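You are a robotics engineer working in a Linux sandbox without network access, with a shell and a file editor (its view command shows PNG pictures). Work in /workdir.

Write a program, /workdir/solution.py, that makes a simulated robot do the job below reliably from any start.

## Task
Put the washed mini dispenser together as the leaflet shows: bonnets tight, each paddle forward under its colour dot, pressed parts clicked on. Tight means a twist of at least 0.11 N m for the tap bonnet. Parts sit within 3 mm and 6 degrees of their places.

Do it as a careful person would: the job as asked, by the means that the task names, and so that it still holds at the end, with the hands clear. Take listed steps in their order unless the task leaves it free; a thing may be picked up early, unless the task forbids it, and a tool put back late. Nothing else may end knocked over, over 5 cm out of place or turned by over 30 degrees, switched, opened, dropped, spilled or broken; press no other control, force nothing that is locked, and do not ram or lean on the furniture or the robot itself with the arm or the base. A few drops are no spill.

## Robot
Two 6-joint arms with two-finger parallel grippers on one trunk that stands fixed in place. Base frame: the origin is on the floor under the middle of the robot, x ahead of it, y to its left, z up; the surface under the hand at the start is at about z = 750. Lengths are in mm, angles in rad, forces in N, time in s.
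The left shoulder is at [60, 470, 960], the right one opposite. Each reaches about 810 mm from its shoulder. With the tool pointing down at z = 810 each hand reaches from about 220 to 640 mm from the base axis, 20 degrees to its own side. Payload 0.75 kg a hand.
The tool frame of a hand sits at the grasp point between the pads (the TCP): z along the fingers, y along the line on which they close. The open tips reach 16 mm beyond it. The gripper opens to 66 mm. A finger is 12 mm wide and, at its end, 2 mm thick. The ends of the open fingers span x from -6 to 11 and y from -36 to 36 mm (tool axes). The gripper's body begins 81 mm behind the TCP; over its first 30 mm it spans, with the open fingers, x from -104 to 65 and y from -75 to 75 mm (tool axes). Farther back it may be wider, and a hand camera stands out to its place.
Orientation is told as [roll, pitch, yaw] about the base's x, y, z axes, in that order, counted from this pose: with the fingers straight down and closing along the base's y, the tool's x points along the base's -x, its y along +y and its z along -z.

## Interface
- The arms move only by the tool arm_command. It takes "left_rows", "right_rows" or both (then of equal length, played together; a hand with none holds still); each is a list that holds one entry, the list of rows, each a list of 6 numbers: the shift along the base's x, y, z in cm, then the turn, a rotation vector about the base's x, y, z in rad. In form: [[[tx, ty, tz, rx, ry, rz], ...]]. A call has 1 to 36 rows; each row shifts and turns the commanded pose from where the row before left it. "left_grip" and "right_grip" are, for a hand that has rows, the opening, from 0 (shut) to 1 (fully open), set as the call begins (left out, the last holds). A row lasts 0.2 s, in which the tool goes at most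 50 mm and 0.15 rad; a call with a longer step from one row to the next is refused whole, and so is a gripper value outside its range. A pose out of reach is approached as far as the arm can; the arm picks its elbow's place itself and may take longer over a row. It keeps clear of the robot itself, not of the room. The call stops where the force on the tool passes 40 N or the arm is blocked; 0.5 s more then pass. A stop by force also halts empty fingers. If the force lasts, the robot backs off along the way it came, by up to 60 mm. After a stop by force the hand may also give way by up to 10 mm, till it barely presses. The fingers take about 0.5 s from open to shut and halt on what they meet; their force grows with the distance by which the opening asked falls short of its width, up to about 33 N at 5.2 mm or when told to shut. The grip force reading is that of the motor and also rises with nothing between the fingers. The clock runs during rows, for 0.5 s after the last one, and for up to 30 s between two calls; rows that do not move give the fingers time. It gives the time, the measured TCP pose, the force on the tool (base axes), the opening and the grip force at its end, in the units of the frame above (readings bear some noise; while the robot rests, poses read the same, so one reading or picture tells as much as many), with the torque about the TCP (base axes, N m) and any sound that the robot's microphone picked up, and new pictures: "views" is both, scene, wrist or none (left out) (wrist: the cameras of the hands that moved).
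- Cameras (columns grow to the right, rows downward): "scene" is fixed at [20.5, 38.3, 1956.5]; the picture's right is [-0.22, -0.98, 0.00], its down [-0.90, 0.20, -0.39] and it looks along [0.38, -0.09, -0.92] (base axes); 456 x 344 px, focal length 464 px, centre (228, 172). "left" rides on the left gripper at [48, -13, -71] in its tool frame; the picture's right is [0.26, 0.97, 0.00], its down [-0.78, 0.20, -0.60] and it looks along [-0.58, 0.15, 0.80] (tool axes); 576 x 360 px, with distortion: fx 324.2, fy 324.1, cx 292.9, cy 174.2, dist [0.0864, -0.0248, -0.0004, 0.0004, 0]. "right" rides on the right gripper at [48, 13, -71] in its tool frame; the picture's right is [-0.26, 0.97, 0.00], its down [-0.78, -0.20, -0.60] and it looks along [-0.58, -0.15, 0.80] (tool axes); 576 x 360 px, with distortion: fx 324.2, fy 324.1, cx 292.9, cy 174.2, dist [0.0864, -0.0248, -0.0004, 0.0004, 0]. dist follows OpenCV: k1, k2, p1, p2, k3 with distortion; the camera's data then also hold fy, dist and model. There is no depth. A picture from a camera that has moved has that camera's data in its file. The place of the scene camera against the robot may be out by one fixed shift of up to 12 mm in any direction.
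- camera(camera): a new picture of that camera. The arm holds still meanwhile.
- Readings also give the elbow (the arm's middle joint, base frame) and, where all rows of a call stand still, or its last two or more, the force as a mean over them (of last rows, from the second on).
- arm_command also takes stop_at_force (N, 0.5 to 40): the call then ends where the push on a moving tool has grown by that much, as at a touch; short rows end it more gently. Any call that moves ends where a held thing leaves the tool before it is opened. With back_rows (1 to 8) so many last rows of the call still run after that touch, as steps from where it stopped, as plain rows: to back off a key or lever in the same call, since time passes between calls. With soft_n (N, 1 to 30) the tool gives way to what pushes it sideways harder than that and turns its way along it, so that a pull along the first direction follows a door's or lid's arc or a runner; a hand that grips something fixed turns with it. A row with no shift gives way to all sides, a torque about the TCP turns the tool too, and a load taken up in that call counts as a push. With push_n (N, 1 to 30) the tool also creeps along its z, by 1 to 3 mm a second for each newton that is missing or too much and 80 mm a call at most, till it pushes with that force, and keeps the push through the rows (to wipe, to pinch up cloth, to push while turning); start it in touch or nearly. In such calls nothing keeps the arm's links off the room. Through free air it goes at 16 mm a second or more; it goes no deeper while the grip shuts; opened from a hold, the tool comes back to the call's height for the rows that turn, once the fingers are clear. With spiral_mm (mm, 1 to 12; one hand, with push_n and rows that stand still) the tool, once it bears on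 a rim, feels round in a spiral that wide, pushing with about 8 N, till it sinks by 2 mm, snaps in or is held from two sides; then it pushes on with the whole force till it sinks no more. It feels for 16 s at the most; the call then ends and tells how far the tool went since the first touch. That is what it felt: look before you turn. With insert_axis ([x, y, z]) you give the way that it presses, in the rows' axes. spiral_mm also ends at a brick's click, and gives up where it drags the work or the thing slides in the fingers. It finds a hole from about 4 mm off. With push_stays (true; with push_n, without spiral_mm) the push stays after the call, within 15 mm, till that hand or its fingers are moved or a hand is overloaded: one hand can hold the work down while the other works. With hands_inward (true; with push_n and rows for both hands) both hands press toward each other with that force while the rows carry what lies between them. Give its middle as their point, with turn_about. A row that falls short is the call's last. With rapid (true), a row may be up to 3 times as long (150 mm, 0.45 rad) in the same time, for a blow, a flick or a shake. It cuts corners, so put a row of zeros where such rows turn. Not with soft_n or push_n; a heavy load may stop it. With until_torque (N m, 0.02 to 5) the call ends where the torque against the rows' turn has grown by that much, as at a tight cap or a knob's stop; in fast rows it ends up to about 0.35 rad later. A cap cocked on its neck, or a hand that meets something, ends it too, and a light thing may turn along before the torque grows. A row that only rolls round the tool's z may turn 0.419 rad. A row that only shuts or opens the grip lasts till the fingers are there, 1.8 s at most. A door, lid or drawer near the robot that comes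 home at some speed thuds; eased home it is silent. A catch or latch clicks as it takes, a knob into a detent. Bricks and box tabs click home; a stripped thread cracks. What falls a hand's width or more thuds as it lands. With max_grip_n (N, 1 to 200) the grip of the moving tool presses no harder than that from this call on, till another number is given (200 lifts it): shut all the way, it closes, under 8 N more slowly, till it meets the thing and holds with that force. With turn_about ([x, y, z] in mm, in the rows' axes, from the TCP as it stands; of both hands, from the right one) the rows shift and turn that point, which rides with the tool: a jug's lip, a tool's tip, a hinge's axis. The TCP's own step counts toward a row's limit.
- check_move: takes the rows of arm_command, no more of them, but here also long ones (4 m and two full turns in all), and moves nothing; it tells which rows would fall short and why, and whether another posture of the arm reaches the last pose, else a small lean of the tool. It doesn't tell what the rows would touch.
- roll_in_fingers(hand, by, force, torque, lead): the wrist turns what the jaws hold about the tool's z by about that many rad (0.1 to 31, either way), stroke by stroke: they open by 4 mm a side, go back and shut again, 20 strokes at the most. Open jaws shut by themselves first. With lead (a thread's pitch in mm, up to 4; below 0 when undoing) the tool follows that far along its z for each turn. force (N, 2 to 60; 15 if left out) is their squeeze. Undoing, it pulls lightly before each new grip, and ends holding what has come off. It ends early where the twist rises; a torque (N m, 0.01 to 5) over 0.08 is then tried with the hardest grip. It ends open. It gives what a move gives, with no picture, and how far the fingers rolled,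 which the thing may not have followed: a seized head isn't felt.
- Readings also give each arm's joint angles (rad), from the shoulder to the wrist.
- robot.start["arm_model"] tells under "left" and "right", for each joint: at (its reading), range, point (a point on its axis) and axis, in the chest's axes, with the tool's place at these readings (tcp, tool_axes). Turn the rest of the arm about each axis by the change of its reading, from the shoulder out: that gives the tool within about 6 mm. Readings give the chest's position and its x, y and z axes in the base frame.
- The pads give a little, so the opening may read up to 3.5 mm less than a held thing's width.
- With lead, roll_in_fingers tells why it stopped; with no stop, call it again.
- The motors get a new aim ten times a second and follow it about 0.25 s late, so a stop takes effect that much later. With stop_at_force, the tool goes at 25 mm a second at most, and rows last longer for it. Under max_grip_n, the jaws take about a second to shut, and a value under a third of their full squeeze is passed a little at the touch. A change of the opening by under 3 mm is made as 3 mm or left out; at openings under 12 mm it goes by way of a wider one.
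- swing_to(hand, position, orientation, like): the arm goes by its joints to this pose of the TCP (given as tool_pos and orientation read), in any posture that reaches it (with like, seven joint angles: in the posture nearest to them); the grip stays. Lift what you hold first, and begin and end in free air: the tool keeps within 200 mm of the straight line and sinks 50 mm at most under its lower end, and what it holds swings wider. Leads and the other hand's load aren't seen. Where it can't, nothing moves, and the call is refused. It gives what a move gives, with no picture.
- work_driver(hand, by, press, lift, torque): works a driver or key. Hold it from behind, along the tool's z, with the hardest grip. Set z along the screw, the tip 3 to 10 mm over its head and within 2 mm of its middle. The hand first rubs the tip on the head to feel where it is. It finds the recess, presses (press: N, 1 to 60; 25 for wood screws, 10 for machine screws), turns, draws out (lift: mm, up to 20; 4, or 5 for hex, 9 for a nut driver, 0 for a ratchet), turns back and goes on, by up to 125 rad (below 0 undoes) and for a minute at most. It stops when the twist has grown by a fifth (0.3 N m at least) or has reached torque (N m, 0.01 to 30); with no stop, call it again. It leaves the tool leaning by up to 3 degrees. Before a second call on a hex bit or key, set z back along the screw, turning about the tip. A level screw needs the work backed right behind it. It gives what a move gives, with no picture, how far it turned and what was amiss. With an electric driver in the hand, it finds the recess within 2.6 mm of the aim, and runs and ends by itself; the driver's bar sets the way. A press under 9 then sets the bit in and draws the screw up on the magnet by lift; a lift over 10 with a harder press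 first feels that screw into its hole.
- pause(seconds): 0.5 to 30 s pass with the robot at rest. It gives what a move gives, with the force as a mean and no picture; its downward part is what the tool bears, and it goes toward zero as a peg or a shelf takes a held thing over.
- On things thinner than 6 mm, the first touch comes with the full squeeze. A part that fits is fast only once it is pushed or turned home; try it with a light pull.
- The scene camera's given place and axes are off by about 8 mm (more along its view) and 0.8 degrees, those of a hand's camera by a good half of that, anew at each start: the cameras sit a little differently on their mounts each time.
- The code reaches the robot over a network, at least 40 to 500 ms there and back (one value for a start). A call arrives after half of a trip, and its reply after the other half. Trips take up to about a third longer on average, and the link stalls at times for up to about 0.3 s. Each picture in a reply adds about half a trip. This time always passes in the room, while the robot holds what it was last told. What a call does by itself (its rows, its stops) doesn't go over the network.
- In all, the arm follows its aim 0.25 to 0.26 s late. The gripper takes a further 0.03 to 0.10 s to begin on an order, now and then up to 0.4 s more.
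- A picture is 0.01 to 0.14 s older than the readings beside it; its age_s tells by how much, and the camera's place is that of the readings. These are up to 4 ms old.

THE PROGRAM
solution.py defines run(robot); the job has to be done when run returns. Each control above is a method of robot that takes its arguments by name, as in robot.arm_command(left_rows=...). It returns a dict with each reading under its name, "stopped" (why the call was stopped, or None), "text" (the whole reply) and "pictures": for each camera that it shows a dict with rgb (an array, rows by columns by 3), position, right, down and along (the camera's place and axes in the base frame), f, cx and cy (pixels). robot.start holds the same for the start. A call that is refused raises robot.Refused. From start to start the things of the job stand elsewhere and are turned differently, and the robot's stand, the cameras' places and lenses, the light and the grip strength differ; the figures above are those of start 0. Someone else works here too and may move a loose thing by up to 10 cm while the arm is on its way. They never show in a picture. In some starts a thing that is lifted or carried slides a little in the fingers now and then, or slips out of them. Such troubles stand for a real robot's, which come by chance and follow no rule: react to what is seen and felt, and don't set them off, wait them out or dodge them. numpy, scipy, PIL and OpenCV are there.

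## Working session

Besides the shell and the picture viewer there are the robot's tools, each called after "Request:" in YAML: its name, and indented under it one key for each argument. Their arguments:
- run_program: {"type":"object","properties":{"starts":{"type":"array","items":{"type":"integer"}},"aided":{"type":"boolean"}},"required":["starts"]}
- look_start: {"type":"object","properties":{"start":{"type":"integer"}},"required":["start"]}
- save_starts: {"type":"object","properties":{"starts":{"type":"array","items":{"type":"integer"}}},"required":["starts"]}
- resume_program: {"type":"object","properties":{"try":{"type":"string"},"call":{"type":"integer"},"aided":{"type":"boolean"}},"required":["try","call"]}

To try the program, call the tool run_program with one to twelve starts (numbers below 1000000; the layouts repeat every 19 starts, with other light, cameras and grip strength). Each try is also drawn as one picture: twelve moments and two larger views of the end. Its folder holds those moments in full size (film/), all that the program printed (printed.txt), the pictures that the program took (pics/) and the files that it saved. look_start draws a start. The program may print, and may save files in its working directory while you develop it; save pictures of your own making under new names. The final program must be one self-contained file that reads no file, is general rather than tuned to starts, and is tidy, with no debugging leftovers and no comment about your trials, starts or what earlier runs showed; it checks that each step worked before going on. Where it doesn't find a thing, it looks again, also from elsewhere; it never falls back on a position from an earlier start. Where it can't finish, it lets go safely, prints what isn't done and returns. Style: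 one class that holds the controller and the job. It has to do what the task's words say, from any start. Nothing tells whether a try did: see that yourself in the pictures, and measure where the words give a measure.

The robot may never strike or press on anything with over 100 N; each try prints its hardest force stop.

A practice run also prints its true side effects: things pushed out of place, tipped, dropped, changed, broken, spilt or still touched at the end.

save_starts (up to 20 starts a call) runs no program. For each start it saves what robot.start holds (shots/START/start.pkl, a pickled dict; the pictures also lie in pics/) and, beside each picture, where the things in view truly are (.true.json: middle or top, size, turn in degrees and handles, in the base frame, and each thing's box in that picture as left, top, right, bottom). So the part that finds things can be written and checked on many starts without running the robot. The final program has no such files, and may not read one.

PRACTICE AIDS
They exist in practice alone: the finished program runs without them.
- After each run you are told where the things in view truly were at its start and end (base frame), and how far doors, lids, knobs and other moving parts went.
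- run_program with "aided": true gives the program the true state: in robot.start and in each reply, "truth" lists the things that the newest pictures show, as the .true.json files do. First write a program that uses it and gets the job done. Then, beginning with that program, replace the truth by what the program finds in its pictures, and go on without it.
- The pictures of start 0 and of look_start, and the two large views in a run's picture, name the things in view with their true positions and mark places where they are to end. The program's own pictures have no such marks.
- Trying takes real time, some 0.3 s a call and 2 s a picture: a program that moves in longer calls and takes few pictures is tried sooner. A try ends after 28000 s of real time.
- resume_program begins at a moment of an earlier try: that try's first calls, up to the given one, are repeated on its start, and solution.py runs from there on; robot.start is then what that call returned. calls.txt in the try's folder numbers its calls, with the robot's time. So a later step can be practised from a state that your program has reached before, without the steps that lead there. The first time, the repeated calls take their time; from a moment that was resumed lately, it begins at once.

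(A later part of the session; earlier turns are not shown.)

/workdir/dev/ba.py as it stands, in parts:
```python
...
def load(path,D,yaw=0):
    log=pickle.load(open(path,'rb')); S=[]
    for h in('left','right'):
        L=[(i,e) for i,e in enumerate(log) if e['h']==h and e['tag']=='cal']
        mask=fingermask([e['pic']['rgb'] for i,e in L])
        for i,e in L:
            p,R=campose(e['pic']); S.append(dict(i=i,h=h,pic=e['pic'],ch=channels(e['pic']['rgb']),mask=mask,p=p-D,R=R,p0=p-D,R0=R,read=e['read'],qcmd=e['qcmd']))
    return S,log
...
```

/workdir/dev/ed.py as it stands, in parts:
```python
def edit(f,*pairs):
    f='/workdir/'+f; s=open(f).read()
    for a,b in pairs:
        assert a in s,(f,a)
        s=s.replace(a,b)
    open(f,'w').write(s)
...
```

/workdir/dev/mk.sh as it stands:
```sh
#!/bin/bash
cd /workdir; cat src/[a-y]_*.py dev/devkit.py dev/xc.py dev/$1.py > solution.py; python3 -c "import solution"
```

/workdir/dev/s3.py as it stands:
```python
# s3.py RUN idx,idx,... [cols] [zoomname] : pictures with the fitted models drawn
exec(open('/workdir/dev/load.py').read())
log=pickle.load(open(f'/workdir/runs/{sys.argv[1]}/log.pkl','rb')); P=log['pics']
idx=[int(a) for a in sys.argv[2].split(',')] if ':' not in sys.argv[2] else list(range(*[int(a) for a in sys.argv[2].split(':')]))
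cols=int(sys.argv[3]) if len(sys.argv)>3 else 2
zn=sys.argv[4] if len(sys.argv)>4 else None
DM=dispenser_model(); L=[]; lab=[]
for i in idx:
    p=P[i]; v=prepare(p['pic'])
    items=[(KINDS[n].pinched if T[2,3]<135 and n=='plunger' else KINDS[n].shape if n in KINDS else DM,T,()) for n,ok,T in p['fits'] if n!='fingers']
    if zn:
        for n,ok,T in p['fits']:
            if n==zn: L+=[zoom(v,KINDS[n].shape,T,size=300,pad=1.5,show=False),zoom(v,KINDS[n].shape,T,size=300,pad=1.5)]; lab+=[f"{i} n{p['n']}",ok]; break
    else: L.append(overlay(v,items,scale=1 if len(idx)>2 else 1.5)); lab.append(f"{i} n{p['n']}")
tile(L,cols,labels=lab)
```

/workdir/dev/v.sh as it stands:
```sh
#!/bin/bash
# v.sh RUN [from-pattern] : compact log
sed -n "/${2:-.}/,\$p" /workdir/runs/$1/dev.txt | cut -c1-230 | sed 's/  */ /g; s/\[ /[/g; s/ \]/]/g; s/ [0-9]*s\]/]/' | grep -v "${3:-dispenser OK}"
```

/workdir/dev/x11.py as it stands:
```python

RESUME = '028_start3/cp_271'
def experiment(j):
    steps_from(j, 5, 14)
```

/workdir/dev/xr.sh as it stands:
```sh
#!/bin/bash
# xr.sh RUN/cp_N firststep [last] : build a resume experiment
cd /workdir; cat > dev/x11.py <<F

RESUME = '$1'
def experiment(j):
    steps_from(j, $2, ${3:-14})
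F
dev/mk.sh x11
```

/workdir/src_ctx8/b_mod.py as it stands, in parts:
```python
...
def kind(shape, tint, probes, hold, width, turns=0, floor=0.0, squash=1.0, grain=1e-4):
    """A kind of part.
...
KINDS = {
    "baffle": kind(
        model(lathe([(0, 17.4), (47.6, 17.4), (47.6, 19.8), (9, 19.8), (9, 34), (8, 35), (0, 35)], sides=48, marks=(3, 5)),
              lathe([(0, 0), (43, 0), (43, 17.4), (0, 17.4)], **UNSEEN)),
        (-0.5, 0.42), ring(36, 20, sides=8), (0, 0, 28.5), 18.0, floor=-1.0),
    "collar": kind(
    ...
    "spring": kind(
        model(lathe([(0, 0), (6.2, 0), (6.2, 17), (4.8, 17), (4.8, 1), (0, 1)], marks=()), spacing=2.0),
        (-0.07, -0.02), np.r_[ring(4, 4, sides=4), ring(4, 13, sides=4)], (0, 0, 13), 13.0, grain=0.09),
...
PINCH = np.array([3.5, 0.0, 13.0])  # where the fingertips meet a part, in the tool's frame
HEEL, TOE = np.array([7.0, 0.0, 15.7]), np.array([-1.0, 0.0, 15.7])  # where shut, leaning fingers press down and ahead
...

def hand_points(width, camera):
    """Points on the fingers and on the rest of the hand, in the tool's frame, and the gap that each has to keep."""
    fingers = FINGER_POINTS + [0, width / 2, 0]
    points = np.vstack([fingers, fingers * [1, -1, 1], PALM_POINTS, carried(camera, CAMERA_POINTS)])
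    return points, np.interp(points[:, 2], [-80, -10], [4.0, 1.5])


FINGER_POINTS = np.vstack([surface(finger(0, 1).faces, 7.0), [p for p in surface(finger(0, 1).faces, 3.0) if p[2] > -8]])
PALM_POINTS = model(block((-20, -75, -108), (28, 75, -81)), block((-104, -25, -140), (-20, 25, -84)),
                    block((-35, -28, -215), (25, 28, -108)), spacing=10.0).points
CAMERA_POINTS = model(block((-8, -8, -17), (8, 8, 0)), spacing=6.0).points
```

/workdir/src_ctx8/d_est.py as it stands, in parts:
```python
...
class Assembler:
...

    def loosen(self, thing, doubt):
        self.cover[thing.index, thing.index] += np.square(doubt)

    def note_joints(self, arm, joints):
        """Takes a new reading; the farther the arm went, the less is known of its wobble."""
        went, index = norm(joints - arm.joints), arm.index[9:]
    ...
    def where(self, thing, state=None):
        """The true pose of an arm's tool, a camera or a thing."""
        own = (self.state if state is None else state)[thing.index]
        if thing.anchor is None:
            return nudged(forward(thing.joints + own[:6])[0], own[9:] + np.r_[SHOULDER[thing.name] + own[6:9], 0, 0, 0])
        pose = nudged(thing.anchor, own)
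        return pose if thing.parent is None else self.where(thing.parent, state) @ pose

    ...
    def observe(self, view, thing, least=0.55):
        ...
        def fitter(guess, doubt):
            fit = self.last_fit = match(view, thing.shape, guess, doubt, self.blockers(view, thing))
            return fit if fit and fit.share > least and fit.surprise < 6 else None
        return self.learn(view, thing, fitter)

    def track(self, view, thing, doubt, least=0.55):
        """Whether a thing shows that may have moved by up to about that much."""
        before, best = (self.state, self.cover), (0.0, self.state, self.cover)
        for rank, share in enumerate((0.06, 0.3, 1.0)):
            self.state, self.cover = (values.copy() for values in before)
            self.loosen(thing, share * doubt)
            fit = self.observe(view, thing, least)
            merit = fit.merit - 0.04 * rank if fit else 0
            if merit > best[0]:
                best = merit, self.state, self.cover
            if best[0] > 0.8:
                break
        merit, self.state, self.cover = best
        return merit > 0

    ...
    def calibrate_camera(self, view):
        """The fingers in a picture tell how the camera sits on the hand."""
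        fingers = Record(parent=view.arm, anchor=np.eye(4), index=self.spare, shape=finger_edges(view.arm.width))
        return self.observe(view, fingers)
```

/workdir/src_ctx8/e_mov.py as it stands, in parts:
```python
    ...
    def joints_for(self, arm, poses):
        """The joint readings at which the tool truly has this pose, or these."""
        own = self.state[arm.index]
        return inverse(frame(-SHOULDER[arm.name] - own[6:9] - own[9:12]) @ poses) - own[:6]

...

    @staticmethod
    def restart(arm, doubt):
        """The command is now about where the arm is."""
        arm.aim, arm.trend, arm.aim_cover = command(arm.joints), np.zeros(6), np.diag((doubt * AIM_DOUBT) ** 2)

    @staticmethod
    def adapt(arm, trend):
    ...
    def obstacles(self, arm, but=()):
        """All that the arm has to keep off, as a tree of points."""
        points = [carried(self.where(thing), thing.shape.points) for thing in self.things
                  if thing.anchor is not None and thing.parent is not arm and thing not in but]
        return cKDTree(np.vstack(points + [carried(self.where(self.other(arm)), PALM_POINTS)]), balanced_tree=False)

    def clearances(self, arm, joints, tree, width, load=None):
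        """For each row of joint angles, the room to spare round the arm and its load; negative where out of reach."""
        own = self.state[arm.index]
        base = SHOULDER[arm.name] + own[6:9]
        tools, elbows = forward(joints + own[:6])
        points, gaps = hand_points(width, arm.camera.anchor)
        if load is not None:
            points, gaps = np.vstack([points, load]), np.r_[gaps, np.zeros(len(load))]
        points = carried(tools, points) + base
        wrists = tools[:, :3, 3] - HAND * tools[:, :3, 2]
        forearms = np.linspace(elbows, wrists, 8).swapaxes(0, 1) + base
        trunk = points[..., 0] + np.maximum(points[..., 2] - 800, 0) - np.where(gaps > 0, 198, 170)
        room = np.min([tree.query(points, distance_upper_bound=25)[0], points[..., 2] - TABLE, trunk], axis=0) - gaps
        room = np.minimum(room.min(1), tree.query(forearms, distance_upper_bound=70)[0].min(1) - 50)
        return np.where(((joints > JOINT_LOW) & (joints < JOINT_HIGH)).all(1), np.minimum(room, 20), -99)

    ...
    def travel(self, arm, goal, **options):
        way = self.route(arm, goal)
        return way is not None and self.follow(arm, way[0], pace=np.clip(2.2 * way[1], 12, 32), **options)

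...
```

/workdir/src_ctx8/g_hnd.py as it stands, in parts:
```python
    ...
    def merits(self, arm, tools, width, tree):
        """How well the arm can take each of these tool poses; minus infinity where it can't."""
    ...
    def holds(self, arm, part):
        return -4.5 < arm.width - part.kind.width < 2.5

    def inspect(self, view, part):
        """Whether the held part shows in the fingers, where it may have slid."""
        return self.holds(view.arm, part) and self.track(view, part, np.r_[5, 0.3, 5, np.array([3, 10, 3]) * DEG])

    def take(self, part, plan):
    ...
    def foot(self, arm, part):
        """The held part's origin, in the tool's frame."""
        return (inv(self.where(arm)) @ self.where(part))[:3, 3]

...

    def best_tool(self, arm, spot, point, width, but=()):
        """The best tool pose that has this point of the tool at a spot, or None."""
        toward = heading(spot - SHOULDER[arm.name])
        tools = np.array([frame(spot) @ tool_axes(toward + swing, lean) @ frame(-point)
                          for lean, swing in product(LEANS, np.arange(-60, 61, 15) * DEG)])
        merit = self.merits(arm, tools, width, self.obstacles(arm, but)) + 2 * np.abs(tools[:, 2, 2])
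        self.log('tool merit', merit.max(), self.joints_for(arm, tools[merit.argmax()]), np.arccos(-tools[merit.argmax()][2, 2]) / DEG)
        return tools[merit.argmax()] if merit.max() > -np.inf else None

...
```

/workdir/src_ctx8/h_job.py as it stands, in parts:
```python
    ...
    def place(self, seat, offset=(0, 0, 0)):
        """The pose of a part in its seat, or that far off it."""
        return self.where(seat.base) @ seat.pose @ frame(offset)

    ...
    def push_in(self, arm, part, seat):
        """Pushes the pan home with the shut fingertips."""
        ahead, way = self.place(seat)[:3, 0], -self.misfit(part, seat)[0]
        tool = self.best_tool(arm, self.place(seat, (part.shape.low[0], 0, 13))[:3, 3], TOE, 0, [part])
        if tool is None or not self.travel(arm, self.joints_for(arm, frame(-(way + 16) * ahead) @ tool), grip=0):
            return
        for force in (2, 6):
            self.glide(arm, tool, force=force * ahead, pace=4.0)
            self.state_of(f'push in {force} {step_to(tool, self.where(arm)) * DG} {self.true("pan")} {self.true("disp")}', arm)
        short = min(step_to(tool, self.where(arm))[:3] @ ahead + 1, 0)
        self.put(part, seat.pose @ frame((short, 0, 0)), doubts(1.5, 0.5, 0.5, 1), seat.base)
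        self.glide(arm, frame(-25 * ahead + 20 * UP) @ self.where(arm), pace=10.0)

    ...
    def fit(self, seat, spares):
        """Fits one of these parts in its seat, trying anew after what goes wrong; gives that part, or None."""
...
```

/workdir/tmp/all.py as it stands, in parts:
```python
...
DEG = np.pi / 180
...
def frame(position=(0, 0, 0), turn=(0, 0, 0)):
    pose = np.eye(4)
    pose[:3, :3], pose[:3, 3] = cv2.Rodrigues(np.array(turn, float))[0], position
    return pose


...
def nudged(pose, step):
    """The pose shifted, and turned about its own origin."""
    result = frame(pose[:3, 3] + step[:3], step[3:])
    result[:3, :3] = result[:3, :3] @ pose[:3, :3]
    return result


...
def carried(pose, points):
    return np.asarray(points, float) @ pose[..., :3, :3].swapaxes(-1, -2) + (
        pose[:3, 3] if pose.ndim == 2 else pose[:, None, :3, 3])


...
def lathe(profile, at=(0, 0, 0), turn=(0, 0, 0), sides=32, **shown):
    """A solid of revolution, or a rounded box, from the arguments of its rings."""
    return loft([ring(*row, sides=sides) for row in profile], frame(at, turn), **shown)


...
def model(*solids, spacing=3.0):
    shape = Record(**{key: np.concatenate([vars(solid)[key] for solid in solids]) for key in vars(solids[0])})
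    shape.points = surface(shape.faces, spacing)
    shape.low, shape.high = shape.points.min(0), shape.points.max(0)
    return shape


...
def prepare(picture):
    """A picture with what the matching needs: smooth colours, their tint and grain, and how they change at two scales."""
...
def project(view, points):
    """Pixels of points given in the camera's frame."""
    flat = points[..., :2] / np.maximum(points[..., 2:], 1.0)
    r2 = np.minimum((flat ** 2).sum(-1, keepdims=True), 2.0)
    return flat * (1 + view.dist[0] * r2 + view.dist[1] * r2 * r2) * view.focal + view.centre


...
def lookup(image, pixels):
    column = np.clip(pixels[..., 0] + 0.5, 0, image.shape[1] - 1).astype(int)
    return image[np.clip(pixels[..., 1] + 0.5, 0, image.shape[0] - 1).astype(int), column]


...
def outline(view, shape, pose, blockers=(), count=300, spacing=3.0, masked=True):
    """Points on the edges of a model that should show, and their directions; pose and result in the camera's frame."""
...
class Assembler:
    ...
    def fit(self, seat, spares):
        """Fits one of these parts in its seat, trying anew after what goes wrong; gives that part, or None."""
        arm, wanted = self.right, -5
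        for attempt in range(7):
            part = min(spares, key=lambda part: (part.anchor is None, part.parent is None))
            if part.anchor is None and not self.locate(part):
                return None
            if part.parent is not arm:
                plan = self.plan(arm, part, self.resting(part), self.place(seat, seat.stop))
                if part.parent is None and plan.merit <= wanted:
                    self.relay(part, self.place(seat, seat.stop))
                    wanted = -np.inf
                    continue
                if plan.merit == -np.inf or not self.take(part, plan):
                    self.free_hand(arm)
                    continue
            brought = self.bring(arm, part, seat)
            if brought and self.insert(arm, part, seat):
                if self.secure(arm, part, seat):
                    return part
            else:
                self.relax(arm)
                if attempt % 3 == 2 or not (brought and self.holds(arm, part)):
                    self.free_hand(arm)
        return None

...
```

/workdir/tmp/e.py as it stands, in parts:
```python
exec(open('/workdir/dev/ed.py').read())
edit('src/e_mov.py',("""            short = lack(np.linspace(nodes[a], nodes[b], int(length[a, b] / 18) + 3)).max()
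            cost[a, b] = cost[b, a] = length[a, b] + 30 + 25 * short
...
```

```bash
cd /workdir; python3 - <<'E'
exec(open('/workdir/dev/ed.py').read())
edit('src/b_mod.py',
("model(lathe([(0, 0), (6.2, 0), (6.2, 17), (4.8, 17), (4.8, 1), (0, 1)], marks=()), spacing=2.0),",
 "model(lathe([(0, 1.3), (6.05, 1.3), (6.05, 16.7), (4.7, 16.7), (4.7, 2), (0, 2)], marks=()), spacing=2.0),"),
('''    """Points on the fingers and on the rest of the hand, in the tool's frame, and the gap that each has to keep."""
    fingers = FINGER_POINTS + [0, width / 2, 0]
    points = np.vstack([fingers, fingers * [1, -1, 1], PALM_POINTS, carried(camera, CAMERA_POINTS)])
    return points, np.interp(points[:, 2], [-80, -10], [4.0, 1.5])
''','''    """Points on the fingers and on the rest of the hand, in the tool's frame."""
    fingers = FINGER_POINTS + [0, width / 2, 0]
    return np.vstack([fingers, fingers * [1, -1, 1], PALM_POINTS])
'''),("def hand_points(width, camera):","def hand_points(width):"))
edit('src/e_mov.py',
('''        points, gaps = hand_points(width, arm.camera.anchor)
        if load is not None:
''','''        body = hand_points(width)
        points = np.vstack([body, carried(arm.camera.anchor, CAMERA_POINTS)])
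        gaps = np.interp(points[:, 2], [-80, -10], [4.0, 1.5])
        if load is not None:
'''),
("np.where(gaps > 0, 198, 170)","np.where(np.arange(len(gaps)) < len(body), 218, 170)"))
edit('src/d_est.py',
('''    def loosen(self, thing, doubt):
        self.cover[thing.index, thing.index] += np.square(doubt)
''','''    def loosen(self, thing, doubt):
        """Adds to the doubt of a thing's pose: one figure for each axis, or rows of steps that it may have taken."""
        steps = np.diag(doubt) if np.ndim(doubt) == 1 else doubt
        self.cover[np.ix_(thing.index, thing.index)] += steps.T @ steps
'''),
('''            return fit if fit and fit.share > least and fit.surprise < 6 else None
''','''            if fit and fit.share > least and fit.surprise < 6 and self.grain_fits(view, thing, nudged(guess, fit.step)):
                return fit
'''),
('''    def track(self''','''    @staticmethod
    def grain_fits(view, thing, pose):
        """Tells the coils of a spring from smooth things with a like outline."""
        return not thing.kind or lookup(view.grain, project(view, carried(pose, thing.kind.probes))).mean() > 0.6 * thing.kind.grain

    def track(self'''),
("fingers = Record(parent=view.arm, anchor","fingers = Record(kind=None, parent=view.arm, anchor"))
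edit('src/g_hnd.py',
('''        """Whether the held part shows in the fingers, where it may have slid."""
        return self.holds(view.arm, part) and self.track(view, part, np.r_[5, 0.3, 5, np.array([3, 10, 3]) * DEG])
''','''        """Whether the held part shows in the fingers, where it may have slid down or swung about the pads."""
        lever = self.foot(view.arm, part) - PINCH
        slides = np.c_[np.vstack([5 * self.where(view.arm)[2, :3], np.diag([1.5, 0.3, 1.5])]), np.zeros((4, 3))]
        swings = [np.r_[np.cross(axis, lever), axis] for axis in np.diag([3, 10, 3]) * DEG]
        return self.holds(view.arm, part) and self.track(view, part, np.vstack([slides, swings]))
'''),
('''    def best_tool(self, arm, spot, point, width, but=()):
        """The best tool pose that has this point of the tool at a spot, or None."""
''','''    def best_tool(self, arm, spot, point, width, but=(), before=(0, 0, 0)):
        """The best tool pose that has this point of the tool at a spot, and just before that far from it; or None."""
'''),
('''        merit = self.merits(arm, tools, width, self.obstacles(arm, but)) + 2 * np.abs(tools[:, 2, 2])
''','''        tree = self.obstacles(arm, but)
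        merit = np.minimum(*(self.merits(arm, poses, width, tree) for poses in (tools, frame(before) @ tools))) + 2 * np.abs(tools[:, 2, 2])
'''))
edit('src/h_job.py',
('''        tool = self.best_tool(arm, self.place(seat, (part.shape.low[0], 0, 13))[:3, 3], TOE, 0, [part])
        if tool is None or not self.travel(arm, self.joints_for(arm, frame(-(way + 16) * ahead) @ tool), grip=0):
''','''        tool = self.best_tool(arm, self.place(seat, (part.shape.low[0], 0, 13))[:3, 3], TOE, 0, [part], -(way + 12) * ahead)
        if tool is None or not self.travel(arm, self.joints_for(arm, frame(-(way + 12) * ahead) @ tool), grip=0):
'''))
E
cat > dev/t18.py <<'E'
# grain at the probes of all logged spring fits
exec(open('/workdir/dev/load.py').read())
for run in sys.argv[1:]:
    log=pickle.load(open(f'runs/{run}/log.pkl','rb')); out=[]
    for i,p in enumerate(log['pics']):
        F=[f for f in p['fits'] if f[0]=='spring']
        if not F: continue
        v=prepare(p['pic'])
        for f in F[:2]: out.append(f"{i}{'+' if f[1] else '-'} d{norm(f[2][:3,3]):.0f} g{lookup(v.grain,project(v,carried(f[2],KINDS['spring'].probes))).mean():.3f}")
    print(run,*out,sep=' | ')
E
python3 dev/t18.py $(grep -l "spring OK" runs/0[12]*/dev.txt | cut -d/ -f2 | tail -8) 2>&1 | cut -c1-900
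(for n in 16 15 7 10 2 3 5 9 11 17; do timeout 400 python3 dev/d1.py $n > tmp/dry/$n.txt 2>&1; done) > /dev/null 2>&1 &
```

```text
021_start0 | 8+ d267 g0.131 | 8+ d243 g0.171
021_start3 | 7+ d258 g0.161 | 8+ d266 g0.157 | 8+ d247 g0.189 | 9+ d327 g0.156
021_start6 | 7+ d260 g0.153 | 8+ d301 g0.127 | 9+ d350 g0.118 | 10+ d292 g0.125 | 11+ d236 g0.163 | 12+ d300 g0.093
022_start3 | 13+ d333 g0.121 | 18+ d332 g0.126 | 23+ d331 g0.133 | 28+ d334 g0.137 | 38+ d332 g0.133
025_start3 | 3+ d329 g0.132
026_start3 | 3+ d321 g0.131
027_start3 | 11+ d256 g0.165 | 12+ d267 g0.152 | 12+ d249 g0.192 | 13+ d326 g0.137 | 14+ d272 g0.147 | 20+ d316 g0.160 | 20+ d287 g0.148
029_start3 | 18+ d145 g0.141 | 19+ d103 g0.180 | 19+ d107 g0.194 | 20+ d110 g0.238 | 21+ d110 g0.240 | 22+ d134 g0.034 | 23+ d144 g0.035 | 24+ d146 g0.134 | 25+ d103 g0.184 | 26+ d103 g0.232 | 26+ d104 g0.237 | 27+ d104 g0.237 | 27+ d106 g0.232 | 28+ d113 g0.211 | 29+ d113 g0.224 | 30+ d142 g0.190
```

```bash
cd /workdir; dev/xr.sh 029_start3/cp_351 8; sed -i 's/for attempt in range(7)/for attempt in range(2)/' solution.py
```

```text
(no output)
```

Request:
resume_program:
  try: "029_start3"
  call: 351
  aided: true

```text
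start 3: the program ran to its end; ended at 1521 s after 168 calls; force stops 0; side effects: none; picture: runs/030_start3/film.png
truly, at the start (base frame, mm): mini dispenser middle [466.0, -3.0, 870.0], turned -94.0 degrees; bottle collar middle [350.0, 260.0, 778.0], turned -90.0 degrees; tap plunger middle [293.0, -173.0, 780.0], turned -90.0 degrees; tap spring middle [293.0, -223.0, 763.0], turned -90.0 degrees; tap plunger middle [355.0, -173.0, 780.0], turned -90.0 degrees; tap spring middle [355.0, -223.0, 763.0], turned -90.0 degrees; drip pan middle [513.0, -285.0, 766.0], turned -90.0 degrees; drip grille middle [427.0, -285.0, 769.0], turned -90.0 degrees; tank baffle middle [510.0, 465.0, 770.0], turned 167.0 degrees; bottle spike middle [345.0, 395.0, 773.0], turned -90.0 degrees; air filter middle [401.0, 386.0, 764.0], turned -128.0 degrees; tap bonnet middle [293.0, -279.0, 767.0], turned -90.0 degrees; red paddle middle [325.0, -337.0, 764.0], turned -90.0 degrees; tap bonnet middle [355.0, -279.0, 767.0], turned -90.0 degrees; blue paddle middle [325.0, -397.0, 764.0], turned -90.0 degrees; parts tray middle [405.0, -285.0, 756.0], turned -90.0 degrees
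truly, at the end (base frame, mm): mini dispenser middle [463.0, -5.0, 870.0], turned -93.0 degrees; bottle collar middle [505.0, -7.0, 964.0], turned 139.0 degrees; tap plunger middle [370.0, -49.0, 926.0], turned -112.0 degrees; drip pan middle [375.0, 0.0, 770.0], turned -93.0 degrees; drip grille middle [375.0, 3.0, 779.0], turned -93.0 degrees; bottle spike middle [505.0, -7.0, 968.0], turned -61.0 degrees; air filter middle [560.0, -86.0, 990.0], turned -107.0 degrees; tap bonnet middle [375.0, 47.0, 923.0], turned 12.0 degrees; red paddle middle [325.0, -337.0, 764.0], turned -90.0 degrees; tap bonnet middle [370.0, -48.0, 941.0], turned 80.0 degrees; blue paddle middle [325.0, -397.0, 764.0], turned -90.0 degrees; parts tray middle [405.0, -285.0, 756.0], turned -90.0 degrees; parts tray middle [405.0, 305.0, 756.0], turned -90.0 degrees
calls 519 pics 37 real 1221
```

```bash
cd /workdir; dev/v.sh 030_start3 . "dispenser OK\|route\|NO None\|lower\|seen\|spin merit" | cut -c1-250; for f in tmp/dry/*.txt; do echo $f $(grep -m1 "FAILED\|FINISHED" $f); done | tr '\n' ';'
```

```text
[351] STEP 8 spring
[351] plan right spring lean 28 here 1.8 there 3.9 q [1.03 0.62 1.1 -0.05 0.96 0.05]
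[353] pic 0 right spring OK share 0.90 n 60 surprise 2.0 step [-0.98 -0.49 -0.51 -0.17 -0.11 -0.27]
[357] at grasp [0.7 0.8 1.73 0.29 0.47 -0.44]
[358] width 13.5 9.3
[360] pic 1 right spring OK share 0.89 n 46 surprise 1.5 step [-0.01 0. 0.61 0.15 1.4 2.18]
[362] pic 2 right spring OK share 0.83 n 46 surprise 0.7 step [-0.01 -0.14 0.14 -0.01 0.49 -0.03]
[365] pic 3 right spring OK share 0.78 n 46 surprise 0.6 step [0.01 0.01 0.09 0.12 0.41 -0.03]
[365] pic 3 right spring OK share 0.79 n 47 surprise 1.1 step [0.11 -0.11 -0.39 1.08 0.15 0.74]
[365] pic 3 right spring OK share 0.91 n 44 surprise 1.4 step [-0.31 0.19 2.19 -4.16 -0.9 -2.34]
[367] pic 4 right spring OK share 0.93 n 45 surprise 0.2 step [-0. -0.02 0.07 -0.01 0.24 -0.17]
[370] pic 5 right plunger OK share 0.99 n 74 surprise 0.3 step [0.03 -0.03 0.01 0.02 -0. 0.]
[370] pic 5 right spring OK share 0.87 n 45 surprise 0.2 step [0. -0. 0.03 -0.07 -0.13 0.03]
[370] settled F [-6.2 -9.9 -2.3] w 13.2 q3 0.87 lag [-0. 18. -2. -0. 5. -0.] part [-0.17 -0.37 39.52 -0.22 -0.51 0.01] Tz 0.0 <[378.0, 50.0, 965.0] yaw -139.0 tilt 5 z [955.0, 974.0]> 
[379] pic 6 right spring OK share 0.90 n 52 surprise 4.0 step [-0.74 -8.16 -0.51 -1.89 0.1 -0.28]
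[379] let go [-2.77 -1.74 3.32 -1.48 -1.21 0.01] <[378.0, 52.0, 923.0] yaw -139.0 tilt 0 z [914.0, 932.0]>
[379] misfit spring [-2.77 -1.74 3.32 -1.48 -1.21 0.01] <[378.0, 52.0, 923.0] yaw -139.0 tilt 0 z [914.0, 932.0]> <[466.0, -3.0, 870.0] yaw -94.0 tilt 0 z [750.0, 989.0]>
[379] CHECKPOINT done 8 spring 379
[379] STEP 9 spring
[379] plan right spring lean 8 here 2.3 there 3.9 q [0.94 0.55 1.14 -0.02 1.33 -0.05]
[381] pic 7 right spring OK share 0.85 n 55 surprise 2.0 step [-0.84 -0.95 0.2 0.71 -0.53 -0.51]
[381] pic 7 right bonnet OK share 0.96 n 123 surprise 1.0 step [0.25 -0.32 -0.18 -0.01 0.01 -0.03]
[381] pic 7 right bonnet OK share 0.98 n 116 surprise 0.4 step [-0.01 -0.02 -0.08 0. 0.03 0.02]
[381] pic 7 right red paddle OK share 0.95 n 86 surprise 2.6 step [0.32 0.23 -0.38 1.66 1.24 1.94]
[381] pic 7 right blue paddle OK share 0.95 n 73 surprise 3.7 step [1.56 -0.79 0.81 1.05 2.49 3.01]
[385] at grasp [-0.06 0.04 0.87 0.45 0.48 -0.29]
[386] width 13.5 9.6
[388] pic 8 right spring OK share 0.89 n 45 surprise 2.9 step [0.86 1.15 0.79 -6.15 2.08 2.07]
[390] pic 9 right plunger OK share 0.92 n 62 surprise 1.1 step [-0.07 -0.14 0.05 0. 0.1 0.06]
[390] pic 9 right spring OK share 0.75 n 48 surprise 1.8 step [0.01 -0.43 0.23 0.05 0.22 -0.21]
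[390] pic 9 right spring OK share 0.78 n 46 surprise 2.6 step [-0.8 -0.55 -0.95 3.02 -1.84 -1.53]
[390] pic 9 right spring OK share 0.84 n 44 surprise 1.5 step [-1.14 -0.55 -0.5 2.76 -3.44 -1.27]
[393] pic 10 right plunger OK share 0.92 n 60 surprise 1.5 step [-0.18 -0.21 0.17 0.1 -0.01 -0.02]
[393] pic 10 right spring OK share 0.85 n 46 surprise 0.9 step [-0.09 -0.15 0.56 0.08 -1. 0.64]
[396] settled F [-1. -1.6 -0.8] w 13.5 q3 1.07 lag [0. 8. 0. -0. -5. 0.] part [-0.41 -0.37 40.88 -0.46 -0.38 0.08] Tz 0.0 <[372.0, -45.0, 967.0] yaw 37.0 tilt 0 z [958.0, 976.0]> 
[405] pic 11 right spring OK share 0.89 n 35 surprise 4.5 step [-0.75 -0.97 3.42 0.9 0.04 0.16]
[405] pic 11 right spring OK share 0.77 n 48 surprise 2.5 step [-0.4 -5.25 2.32 -1.58 -0.84 -0.86]
[405] let go [-0.58 -0.9 3.04 -1.87 -0.66 0.07] <[372.0, -44.0, 923.0] yaw 37.0 tilt 0 z [914.0, 932.0]>
[405] misfit spring [-0.58 -0.9 3.04 -1.87 -0.66 0.07] <[372.0, -44.0, 923.0] yaw 37.0 tilt 0 z [914.0, 932.0]> <[466.0, -3.0, 870.0] yaw -94.0 tilt 0 z [750.0, 989.0]>
[405] CHECKPOINT done 9 spring 405
[405] STEP 10 bonnet
[405] plan right bonnet lean 21 here 1.5 there 2.3 q [1.03 0.72 0.9 -0.04 1.18 0.05]
[407] pic 12 right bonnet OK share 0.99 n 140 surprise 1.6 step [0.29 -0.53 -0.79 0.08 0.03 0.04]
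[407] pic 12 right red paddle OK share 0.96 n 99 surprise 0.7 step [0.03 -0.08 0.15 0.09 -0.09 0.1]
[407] pic 12 right blue paddle OK share 0.98 n 81 surprise 0.8 step [0. -0.04 0.06 0.21 0.05 0.31]
[410] at grasp [0.84 0.51 0.34 -0.44 0.05 0.6]
[411] width 31.6 18.4
[413] pic 13 right bonnet OK share 0.91 n 164 surprise 0.7 step [-0.12 -0.08 -0.55 0.1 0.3 -0.6]
[415] pic 14 right bonnet OK share 0.87 n 163 surprise 0.5 step [-0.01 -0.14 0.04 0.14 0.14 -0.06]
[418] pic 15 right bonnet OK share 0.93 n 164 surprise 0.4 step [-0.01 -0.01 -0.07 0.07 0.07 -0.08]
[423] settled F [4.4 9.3 3.1] w 31.6 q3 0.84 lag [-0. 5. 2. -0. 7. 0.] part [0.58 0.95 20.9 -0.08 -0.4 0.15] Tz 0.0 <[380.0, 53.0, 943.0] yaw 10.0 tilt 0 z [930.0, 956.0]> 
[425] strokes [16. 64.] [-inf -inf -inf -inf -inf -inf -inf -inf -inf -inf -1.01 -0.09 0.62 1.18 1.61 1.93 2.09]
[426] stroke 0 6.0 [0.18, 0.03, 0.12] <[379.0, 51.0, 929.0] yaw -33.0 tilt 0 z [916.0, 942.0]> F [-4.5 -10.4 2.8] w 31.6 q3 0.56 lag [6. 31. -6. -5. 7. 10.] Tz 0.12 
[428] pic 16 right bonnet OK share 0.84 n 198 surprise 0.8 step [-0.33 -0.03 -0.45 0.1 0.03 0.05]
[428] bonnet [0. -0.1 5.97 0.11 0.03 -0.]
[429] stroke 1 6.0 [-0.18, 0.2, -0.02] <[379.0, 51.0, 928.0] yaw -80.0 tilt 0 z [915.0, 941.0]> F [2.8 4.7 11.] w 32.4 q3 0.57 lag [3. 33. -6. -3. 8. 10.] Tz -0.02 
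[431] stroke 2 5.7 [-0.11, 0.22, -0.01] <[379.0, 51.0, 928.0] yaw -125.0 tilt 0 z [915.0, 941.0]> F [-0.5 -2.1 7.5] w 31.6 q3 0.55 lag [4. 28. 5. -3. -1. 4.] Tz -0.01 
[433] stroke 3 5.5 [0.05, 0.02, 0.1] <[379.0, 51.0, 928.0] yaw -173.0 tilt 0 z [915.0, 941.0]> F [-8.4 -17.9 2.6] w 32.1 q3 0.57 lag [4. 38. -15. 1. 13. 10.] Tz 0.1 
[435] stroke 4 5.3 [0.14, -0.03, 0.11] <[379.0, 51.0, 928.0] yaw 140.0 tilt 0 z [915.0, 941.0]> F [-7.8 -15.3 2.] w 32.1 q3 0.56 lag [4. 29. 1. -3. -0. 10.] Tz 0.11 
[437] pic 17 right bonnet OK share 0.83 n 200 surprise 2.3 step [0.09 -1.07 -1.14 0.11 0.07 0.06]
[437] bonnet [-0.21 -0.22 4.86 0.12 0.01 0.]
[438] stroke 5 4.9 [0.09, 0.01, 0.07] <[378.0, 50.0, 927.0] yaw 91.0 tilt 0 z [914.0, 940.0]> F [-3.3 -6.8 5.9] w 31.9 q3 0.59 lag [4. 38. -14. 1. 12. 7.] Tz 0.07 
[440] stroke 6 4.6 [0.1, -0.03, 0.08] <[377.0, 49.0, 927.0] yaw 44.0 tilt 0 z [914.0, 940.0]> F [-8.9 -17.4 2.8] w 32.4 q3 0.56 lag [4. 25. 10. 2. -11. 11.] Tz 0.08 
[442] stroke 7 4.4 [0.33, -0.11, 0.09] <[377.0, 49.0, 927.0] yaw -4.0 tilt 0 z [914.0, 940.0]> F [-8.6 -20.9 0.3] w 31.3 q3 0.55 lag [4. 20. 19. 3. -17. 12.] Tz 0.09 
[444] stroke 8 4.2 [-0.34, 0.23, -0.03] <[377.0, 49.0, 927.0] yaw -52.0 tilt 0 z [914.0, 940.0]> F [0.4 1.2 9.8] w 32.4 q3 0.56 lag [7. 23. 13. -4. -11. 15.] Tz -0.03 
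[446] pic 18 right bonnet OK share 0.69 n 191 surprise 2.9 step [-0.92 -2.08 2.57 1.13 -0.2 -0.07]
[446] bonnet [0.23 0.07 0.94 0.6 0.95 -0.]
[447] stroke 9 0.9 [-0.31, 0.21, -0.05] <[377.0, 49.0, 926.0] yaw -95.0 tilt 0 z [913.0, 939.0]> F [3.4 6.4 14.2] w 31.3 q3 0.58 lag [5. 36. -0. 3. -1. 12.] Tz -0.05 
[449] stroke 10 0.7 [0.15, 0.01, 0.13] <[377.0, 49.0, 926.0] yaw -142.0 tilt 0 z [913.0, 939.0]> F [-7.7 -16.7 1.2] w 32.1 q3 0.61 lag [6. 43. -27. -2. 17. 11.] Tz 0.13 
[451] pic 19 right bonnet OK share 0.66 n 190 surprise 2.3 step [-0.72 1.08 0.23 1.04 -0.05 0.13]
[451] bonnet [0.25 0.02 1.16 0.73 0.72 -0.]
[452] stroke 11 1.2 [-0.32, 0.29, -0.07] <[377.0, 49.0, 926.0] yaw 173.0 tilt 0 z [913.0, 939.0]> F [6. 9.6 13.4] w 31.6 q3 0.58 lag [4. 30. -1. 0. -3. 13.] Tz -0.07 
[454] stroke 12 0.9 [-0.23, 0.23, 0.02] <[377.0, 49.0, 926.0] yaw 125.0 tilt 0 z [913.0, 939.0]> F [2.8 4.5 15.2] w 31.9 q3 0.57 lag [5. 22. 16. -2. -13. 15.] Tz 0.02 
[456] pic 20 right bonnet OK share 0.64 n 185 surprise 2.3 step [-0.14 0.92 0.8 0.91 -0.07 0.07]
[456] bonnet [0.2 0.18 0.99 0.6 0.68 -0.]
[457] stroke 13 1.0 [0.19, -0.04, 0.11] <[377.0, 48.0, 925.0] yaw 83.0 tilt 0 z [912.0, 938.0]> F [-10.2 -21.8 1.9] w 31.3 q3 0.55 lag [6. 20. 19. 1. -17. 14.] Tz 0.11 
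[459] stroke 14 0.8 [0.14, -0.05, 0.07] <[377.0, 48.0, 925.0] yaw 35.0 tilt 0 z [912.0, 938.0]> F [-8. -19.9 2.5] w 31.9 q3 0.58 lag [8. 30. 3. -4. -3. 16.] Tz 0.07 
[461] stroke 15 0.5 [0.11, 0.05, 0.15] <[377.0, 48.0, 925.0] yaw -11.0 tilt 0 z [912.0, 938.0]> F [-9. -20.4 2.] w 31.9 q3 0.57 lag [6. 23. 11. 1. -11. 13.] Tz 0.15 
[463] pic 21 right bonnet OK share 0.65 n 197 surprise 1.2 step [0.23 -0.85 0.92 0.53 0.06 0.17]
[463] bonnet [-0.02 0.1 -0.8 0.46 0.29 -0.]
[464] stroke 16 -0.8 [-0.22, 0.23, 0.01] <[377.0, 48.0, 925.0] yaw -59.0 tilt 0 z [912.0, 938.0]> F [-2.3 -4. 10.1] w 31.6 q3 0.56 lag [5. 21. 24. 1. -23. 14.] Tz 0.01 
[466] pic 22 right bonnet OK share 0.69 n 193 surprise 1.9 step [-0.89 0.19 0.11 0.81 -0.28 -0.27]
[466] bonnet [0.19 -0.1 0.02 0.24 0.83 -0.]
[467] stroke 17 0.0 [0.22, -0.01, 0.1] <[377.0, 48.0, 924.0] yaw -107.0 tilt 0 z [911.0, 937.0]> F [-10.6 -24.1 0.6] w 32.1 q3 0.55 lag [4. 12. 34. 0. -30. 16.] Tz 0.1 
[469] pic 23 right bonnet OK share 0.68 n 198 surprise 1.0 step [-0.07 -0.26 0.33 0.65 -0.19 -0.18]
[469] bonnet [0.03 0.02 -0.38 0.22 0.64 -0.]
[470] stroke 18 -0.4 [-0.19, 0.19, 0.08] <[377.0, 48.0, 924.0] yaw -154.0 tilt 0 z [911.0, 937.0]> F [-2.4 -6.7 9.5] w 31.3 q3 0.58 lag [6. 29. 8. 3. -8. 14.] Tz 0.08 
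[472] pic 24 right bonnet OK share 0.70 n 202 surprise 0.9 step [0.07 -0.89 0.31 0.41 -0.04 0.]
[472] bonnet [-0.06 -0.02 -0.84 0.24 0.31 0.]
[473] stroke 19 -0.8 [-0.02, 0.09, 0.13] <[377.0, 48.0, 924.0] yaw 158.0 tilt 0 z [911.0, 937.0]> F [-5. -12.2 6.8] w 32.1 q3 0.58 lag [6. 25. 10. 3. -8. 15.] Tz 0.13 
[475] pic 25 right bonnet OK share 0.67 n 199 surprise 1.3 step [-0.14 -1.68 1.2 0.49 -0.24 -0.27]
[475] bonnet [-0. 0.02 -1.93 0.05 0.59 0.]
[476] stroke 20 -1.9 [0.11, 0.06, 0.17] <[376.0, 48.0, 924.0] yaw 114.0 tilt 0 z [911.0, 937.0]> F [-10.3 -21.8 4.2] w 31.3 q3 0.58 lag [8. 28. 9. -4. -13. 21.] Tz 0.17 
[478] pic 26 right bonnet OK share 0.69 n 203 surprise 1.7 step [0.25 -2.45 0.97 0.12 0.01 0.02]
[478] bonnet [-0.18 -0.03 -2.38 0.08 0.07 0.]
[479] stroke 21 -2.4 [0.14, 0.02, 0.15] <[376.0, 48.0, 923.0] yaw 66.0 tilt 0 z [910.0, 936.0]> F [-8.1 -17. 4.6] w 31.6 q3 0.61 lag [7. 38. -8. 2. 6. 15.] Tz 0.15 
[481] pic 27 right bonnet OK share 0.66 n 203 surprise 1.7 step [-0.15 -2.15 0.58 0.4 -0.25 -0.3]
[481] bonnet [-0.12 -0.12 -1.98 -0.04 0.53 -0.]
[482] stroke 22 -2.0 [-0.32, 0.17, 0.12] <[376.0, 48.0, 923.0] yaw 24.0 tilt 0 z [910.0, 936.0]> F [0.4 -1.5 10.2] w 31.3 q3 0.58 lag [8. 23. 18. 1. -12. 31.] Tz 0.12 
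[484] pic 28 right bonnet OK share 0.72 n 203 surprise 2.0 step [-0.41 -2.72 0.74 0.18 -0.01 -0.]
[484] bonnet [-0.11 -0.19 -2.52 0.1 0.12 0.]
[485] >> stopped in row 12 (right hand): the torque grew by the amount asked; the commanded pose is now the measured one
[485] stroke 23 -2.5 [-0.21, 0.16, -0.19] <[375.0, 47.0, 923.0] yaw 12.0 tilt 0 z [910.0, 936.0]> F [6.7 11.6 8.9] w 32.1 q3 0.82 lag [0. 0. 0. 0. 0. 0.] Tz -0.19 
[487] pic 29 right bonnet OK share 0.69 n 197 surprise 1.8 step [-0.12 -2.67 0.99 0.36 -0.06 -0.03]
[487] bonnet [-0.13 -0.11 -2.59 0.17 0.29 -0.]
[488] stroke 24 -2.6 [0.12, -0.02, 0.29] <[375.0, 47.0, 923.0] yaw 12.0 tilt 0 z [910.0, 936.0]> F [-1.5 -10. 1.5] w 31.3 q3 0.62 lag [11. 37. -18. -3. 19. 25.] Tz 0.29 
[490] pic 30 right bonnet OK share 0.70 n 201 surprise 2.3 step [0.19 -2.88 0.87 0.49 -0.25 -0.29]
[490] bonnet [-0.23 -0.09 -2.66 0. 0.6 0.]
[492] misfit bonnet [-0.23 -0.09 -2.66 0. 0.6 0.] <[375.0, 47.0, 923.0] yaw 12.0 tilt 0 z [910.0, 936.0]> <[463.0, -5.0, 870.0] yaw -93.0 tilt 0 z [750.0, 989.0]>
[492] CHECKPOINT done 10 bonnet 492
[492] STEP 11 bonnet
[492] plan right bonnet lean 8 here 2.4 there 3.9 q [0.94 0.55 1.16 -0.02 1.32 -0.05]
[494] pic 31 right bonnet OK share 0.97 n 169 surprise 1.2 step [0.4 -0.13 -0.39 -0.04 -0.1 -0.09]
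[497] at grasp [0.71 -0.12 0.4 0.15 0.08 -0.71]
[498] width 31.3 20.4
[500] pic 32 right bonnet OK share 0.98 n 161 surprise 0.5 step [0.12 0.21 -0.23 -0.21 0.44 -0.33]
[502] pic 33 right bonnet OK share 0.94 n 162 surprise 0.8 step [-0.02 -0.18 0.09 0.2 0.2 -0.11]
[505] pic 34 right bonnet OK share 0.92 n 162 surprise 0.4 step [0.02 -0.01 0.01 0.01 0.12 0.03]
[506] settled F [1.8 1.5 0.9] w 31.3 q3 1.13 lag [0. 8. -0. 0. -4. 0.] part [0.26 -0.49 24.02 -0.39 -0.73 -0.07] Tz 0.0 <[372.0, -46.0, 946.0] yaw 180.0 tilt 1 z [933.0, 959.0]> 
[512] strokes [-48. 64.] [-3.42 -3.51 -0.58 1.46 1.76 2.06 2.35 2.64 2.91 3.17 3.36 3.47 3.59 3.71 1.84 1.05 -0.22]
[513] stroke 0 6.0 [0.15, -0.1, 0.06] <[374.0, -46.0, 933.0] yaw 83.0 tilt 2 z [920.0, 947.0]> F [-7.4 -12.1 2.5] w 31.3 q3 0.91 lag [2. 33. -2. 3. 2. 5.] Tz 0.06 
[515] pic 35 right dispenser NO share 0.60 n 20 surprise 2.4 step [0.9 -1.22 0.04 0.08 0.09 -0.13]
[515] pic 35 right bonnet NO share 0.46 n 209 surprise 2.3 step [1.63 -1.14 0.4 -0.29 -0.96 0.19]
[517] plan right bonnet lean 8 here 3.6 there 3.8 q [0.95 0.54 1.17 -0.06 1.32 0.22]
[519] pic 36 right bonnet NO share 0.46 n 139 surprise 4.2 step [2.46 -5.1 1.9 -0.54 -0.91 0.45]
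[519] FAILED 11
tmp/dry/0.txt FINISHED;tmp/dry/1.txt FINISHED;tmp/dry/10.txt FINISHED;tmp/dry/11.txt FINISHED;tmp/dry/12.txt FINISHED;tmp/dry/13.txt FINISHED;tmp/dry/14.txt FINISHED;tmp/dry/15.txt FINISHED;tmp/dry/16.txt FINISHED;tmp/dry/17.txt FINISHED;tmp/dry/18.txt FINISHED;tmp/dry/2.txt FINISHED;tmp/dry/3.txt FINISHED;tmp/dry/4.txt FINISHED;tmp/dry/5.txt FINISHED;tmp/dry/6.txt FINISHED;tmp/dry/7.txt FINISHED;tmp/dry/9.txt FINISHED;
```

```bash
cd /workdir; python3 - <<'E'
import pickle,numpy as np
log=pickle.load(open('runs/030_start3/log.pkl','rb')); last={}
for c in log['calls']:
    for t in c['reply'].get('truth') or []:
        if t['name'] in('drip grille','drip pan','mini dispenser'):
            k=(t['centre'],t['yaw'],t['tilt'],t['foot_top_z'])
            if last.get(t['name'])!=k: print(c['n'],t['name'],k)
            last[t['name']]=k
E
dev/v.sh 030_start3 "STEP 11" | grep "lower\|seen" | cut -c1-220; dev/v.sh 030_start3 "STEP 10" | grep "lower" | head -2| cut -c1-220; python3 dev/s3.py 030_start3 16,18,29,34,35,36 4 bonnet
```

```text
352 mini dispenser ([466.0, -3.0, 870.0], -94.0, 0, [750.0, 989.0])
352 drip pan ([377.0, 4.0, 770.0], -94.0, 0, [758.0, 782.0])
352 drip grille ([378.0, 9.0, 779.0], -95.0, 8, [762.0, 796.0])
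372 drip grille ([378.0, 8.0, 779.0], -95.0, 8, [762.0, 796.0])
431 drip pan ([377.0, 3.0, 770.0], -94.0, 0, [758.0, 782.0])
431 drip grille ([377.0, 8.0, 779.0], -94.0, 8, [762.0, 796.0])
435 drip grille ([377.0, 7.0, 779.0], -94.0, 8, [762.0, 796.0])
438 mini dispenser ([465.0, -4.0, 870.0], -94.0, 0, [750.0, 989.0])
438 drip pan ([377.0, 2.0, 770.0], -94.0, 0, [758.0, 782.0])
440 mini dispenser ([465.0, -4.0, 870.0], -93.0, 0, [750.0, 989.0])
440 drip pan ([376.0, 1.0, 770.0], -93.0, 0, [758.0, 782.0])
440 drip grille ([376.0, 6.0, 779.0], -94.0, 8, [762.0, 796.0])
449 drip grille ([376.0, 5.0, 779.0], -94.0, 8, [762.0, 796.0])
457 mini dispenser ([465.0, -5.0, 870.0], -93.0, 0, [750.0, 989.0])
457 drip grille ([376.0, 5.0, 779.0], -93.0, 8, [762.0, 796.0])
470 mini dispenser ([464.0, -5.0, 870.0], -93.0, 0, [750.0, 989.0])
470 drip pan ([376.0, 0.0, 770.0], -93.0, 0, [758.0, 782.0])
470 drip grille ([376.0, 4.0, 779.0], -93.0, 8, [762.0, 796.0])
476 drip pan ([375.0, 0.0, 770.0], -93.0, 0, [758.0, 782.0])
476 drip grille ([375.0, 4.0, 779.0], -93.0, 8, [762.0, 796.0])
479 mini dispenser ([463.0, -5.0, 870.0], -93.0, 0, [750.0, 989.0])
483 drip grille ([375.0, 3.0, 779.0], -93.0, 8, [762.0, 796.0])
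[502] seen F [-7.3 -9.7 -2.7] w 31.3 q3 1.11 lag [-0. 20. -9. 2. -5. -3.] part [2.18 -0.93 45.3 -1.29 -2.1 -0.11] Tz 0.03 <[373.0, -46.0, 967.0] yaw 180.0 tilt 3 z [953.0, 981.0]> 
[505] seen F [-5. -6.5 -0.9] w 31.3 q3 1.13 lag [0. 17. 1. 3. -6. -2.] part [0.07 -0.84 23.99 -0.33 -0.63 -0.08] Tz 0.04 <[371.0, -46.0, 946.0] yaw 180.0 tilt 1 z [933.0, 959.0]> 
[507] lower 8 0 F [-7. -9.2 -0.3] w 31.3 q3 1.13 lag [0. 20. -0. 2. -4. 0.] part [0.56 -0.8 15.58 -0.05 0.02 -0.06] Tz 0.02 <[372.0, -46.0, 938.0] yaw 180.0 tilt 0 z [925.0, 951.0]> 
[508] lower 8 0.0 F [-2.6 -3. 5.7] w 31.3 q3 1.13 lag [0. 29. 4. 3. -5. 0.] part [0.66 0.26 13.15 0.11 0.06 -0.07] Tz -0.01 <[372.0, -45.0, 935.0] yaw 180.0 tilt 0 z [922.0, 948.0]> 
[509] lower 8 0.0 F [-2.9 -4.2 6.6] w 31.3 q3 1.13 lag [0. 32. 0. 0. 0. 0.] part [0.56 0.13 11.54 0.2 0.21 -0.07] Tz -0.05 <[372.0, -45.0, 934.0] yaw 180.0 tilt 0 z [920.0, 947.0]> 
[510] lower 8 2.5 F [-3. -4.8 8.4] w 31.3 q3 1.13 lag [0. 37. 3. 0. 0. -0.] part [0.56 0.13 11.54 0.2 0.21 -0.07] Tz -0.05 <[372.0, -45.0, 933.0] yaw 180.0 tilt 0 z [920.0, 946.0]> 
[511] lower 8 5.0 F [-6.5 -6.7 9.8] w 31.3 q3 1.12 lag [0. 41. 8. 0. -2. 2.] part [0.54 0.12 11.35 0.25 0.31 0.04] Tz -0.03 <[373.0, -45.0, 933.0] yaw 180.0 tilt 1 z [920.0, 946.0]> 
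[512] lower 8 7.5 F [-4.2 -5.3 11.8] w 31.3 q3 1.12 lag [0. 46. 8. 0. 1. -0.] part [0.48 0.03 10.28 0.31 0.41 0.04] Tz -0.02 <[373.0, -45.0, 933.0] yaw 180.0 tilt 1 z [919.0, 946.0]> 
[424] lower 8 0 F [0.8 1.9 4.] w 31.6 q3 0.84 lag [0. 21. -2. -2. 2. 0.] part [-0.62 -0.42 11.27 0.55 0.56 0.14] Tz 0.0 <[379.0, 51.0, 933.0] yaw 10.0 tilt 1 z [920.0, 947.0]> 
[425] lower 8 0.0 F [-9.2 -15.9 1.] w 31.6 q3 0.84 lag [0. 23. 4. 0. -8. 2.] part [-0.56 -0.35 7.09 0.7 0.93 -0.11] Tz -0.02 <[379.0, 51.0, 929.0] yaw 10.0 tilt 0 z [916.0, 942.0]> 
```

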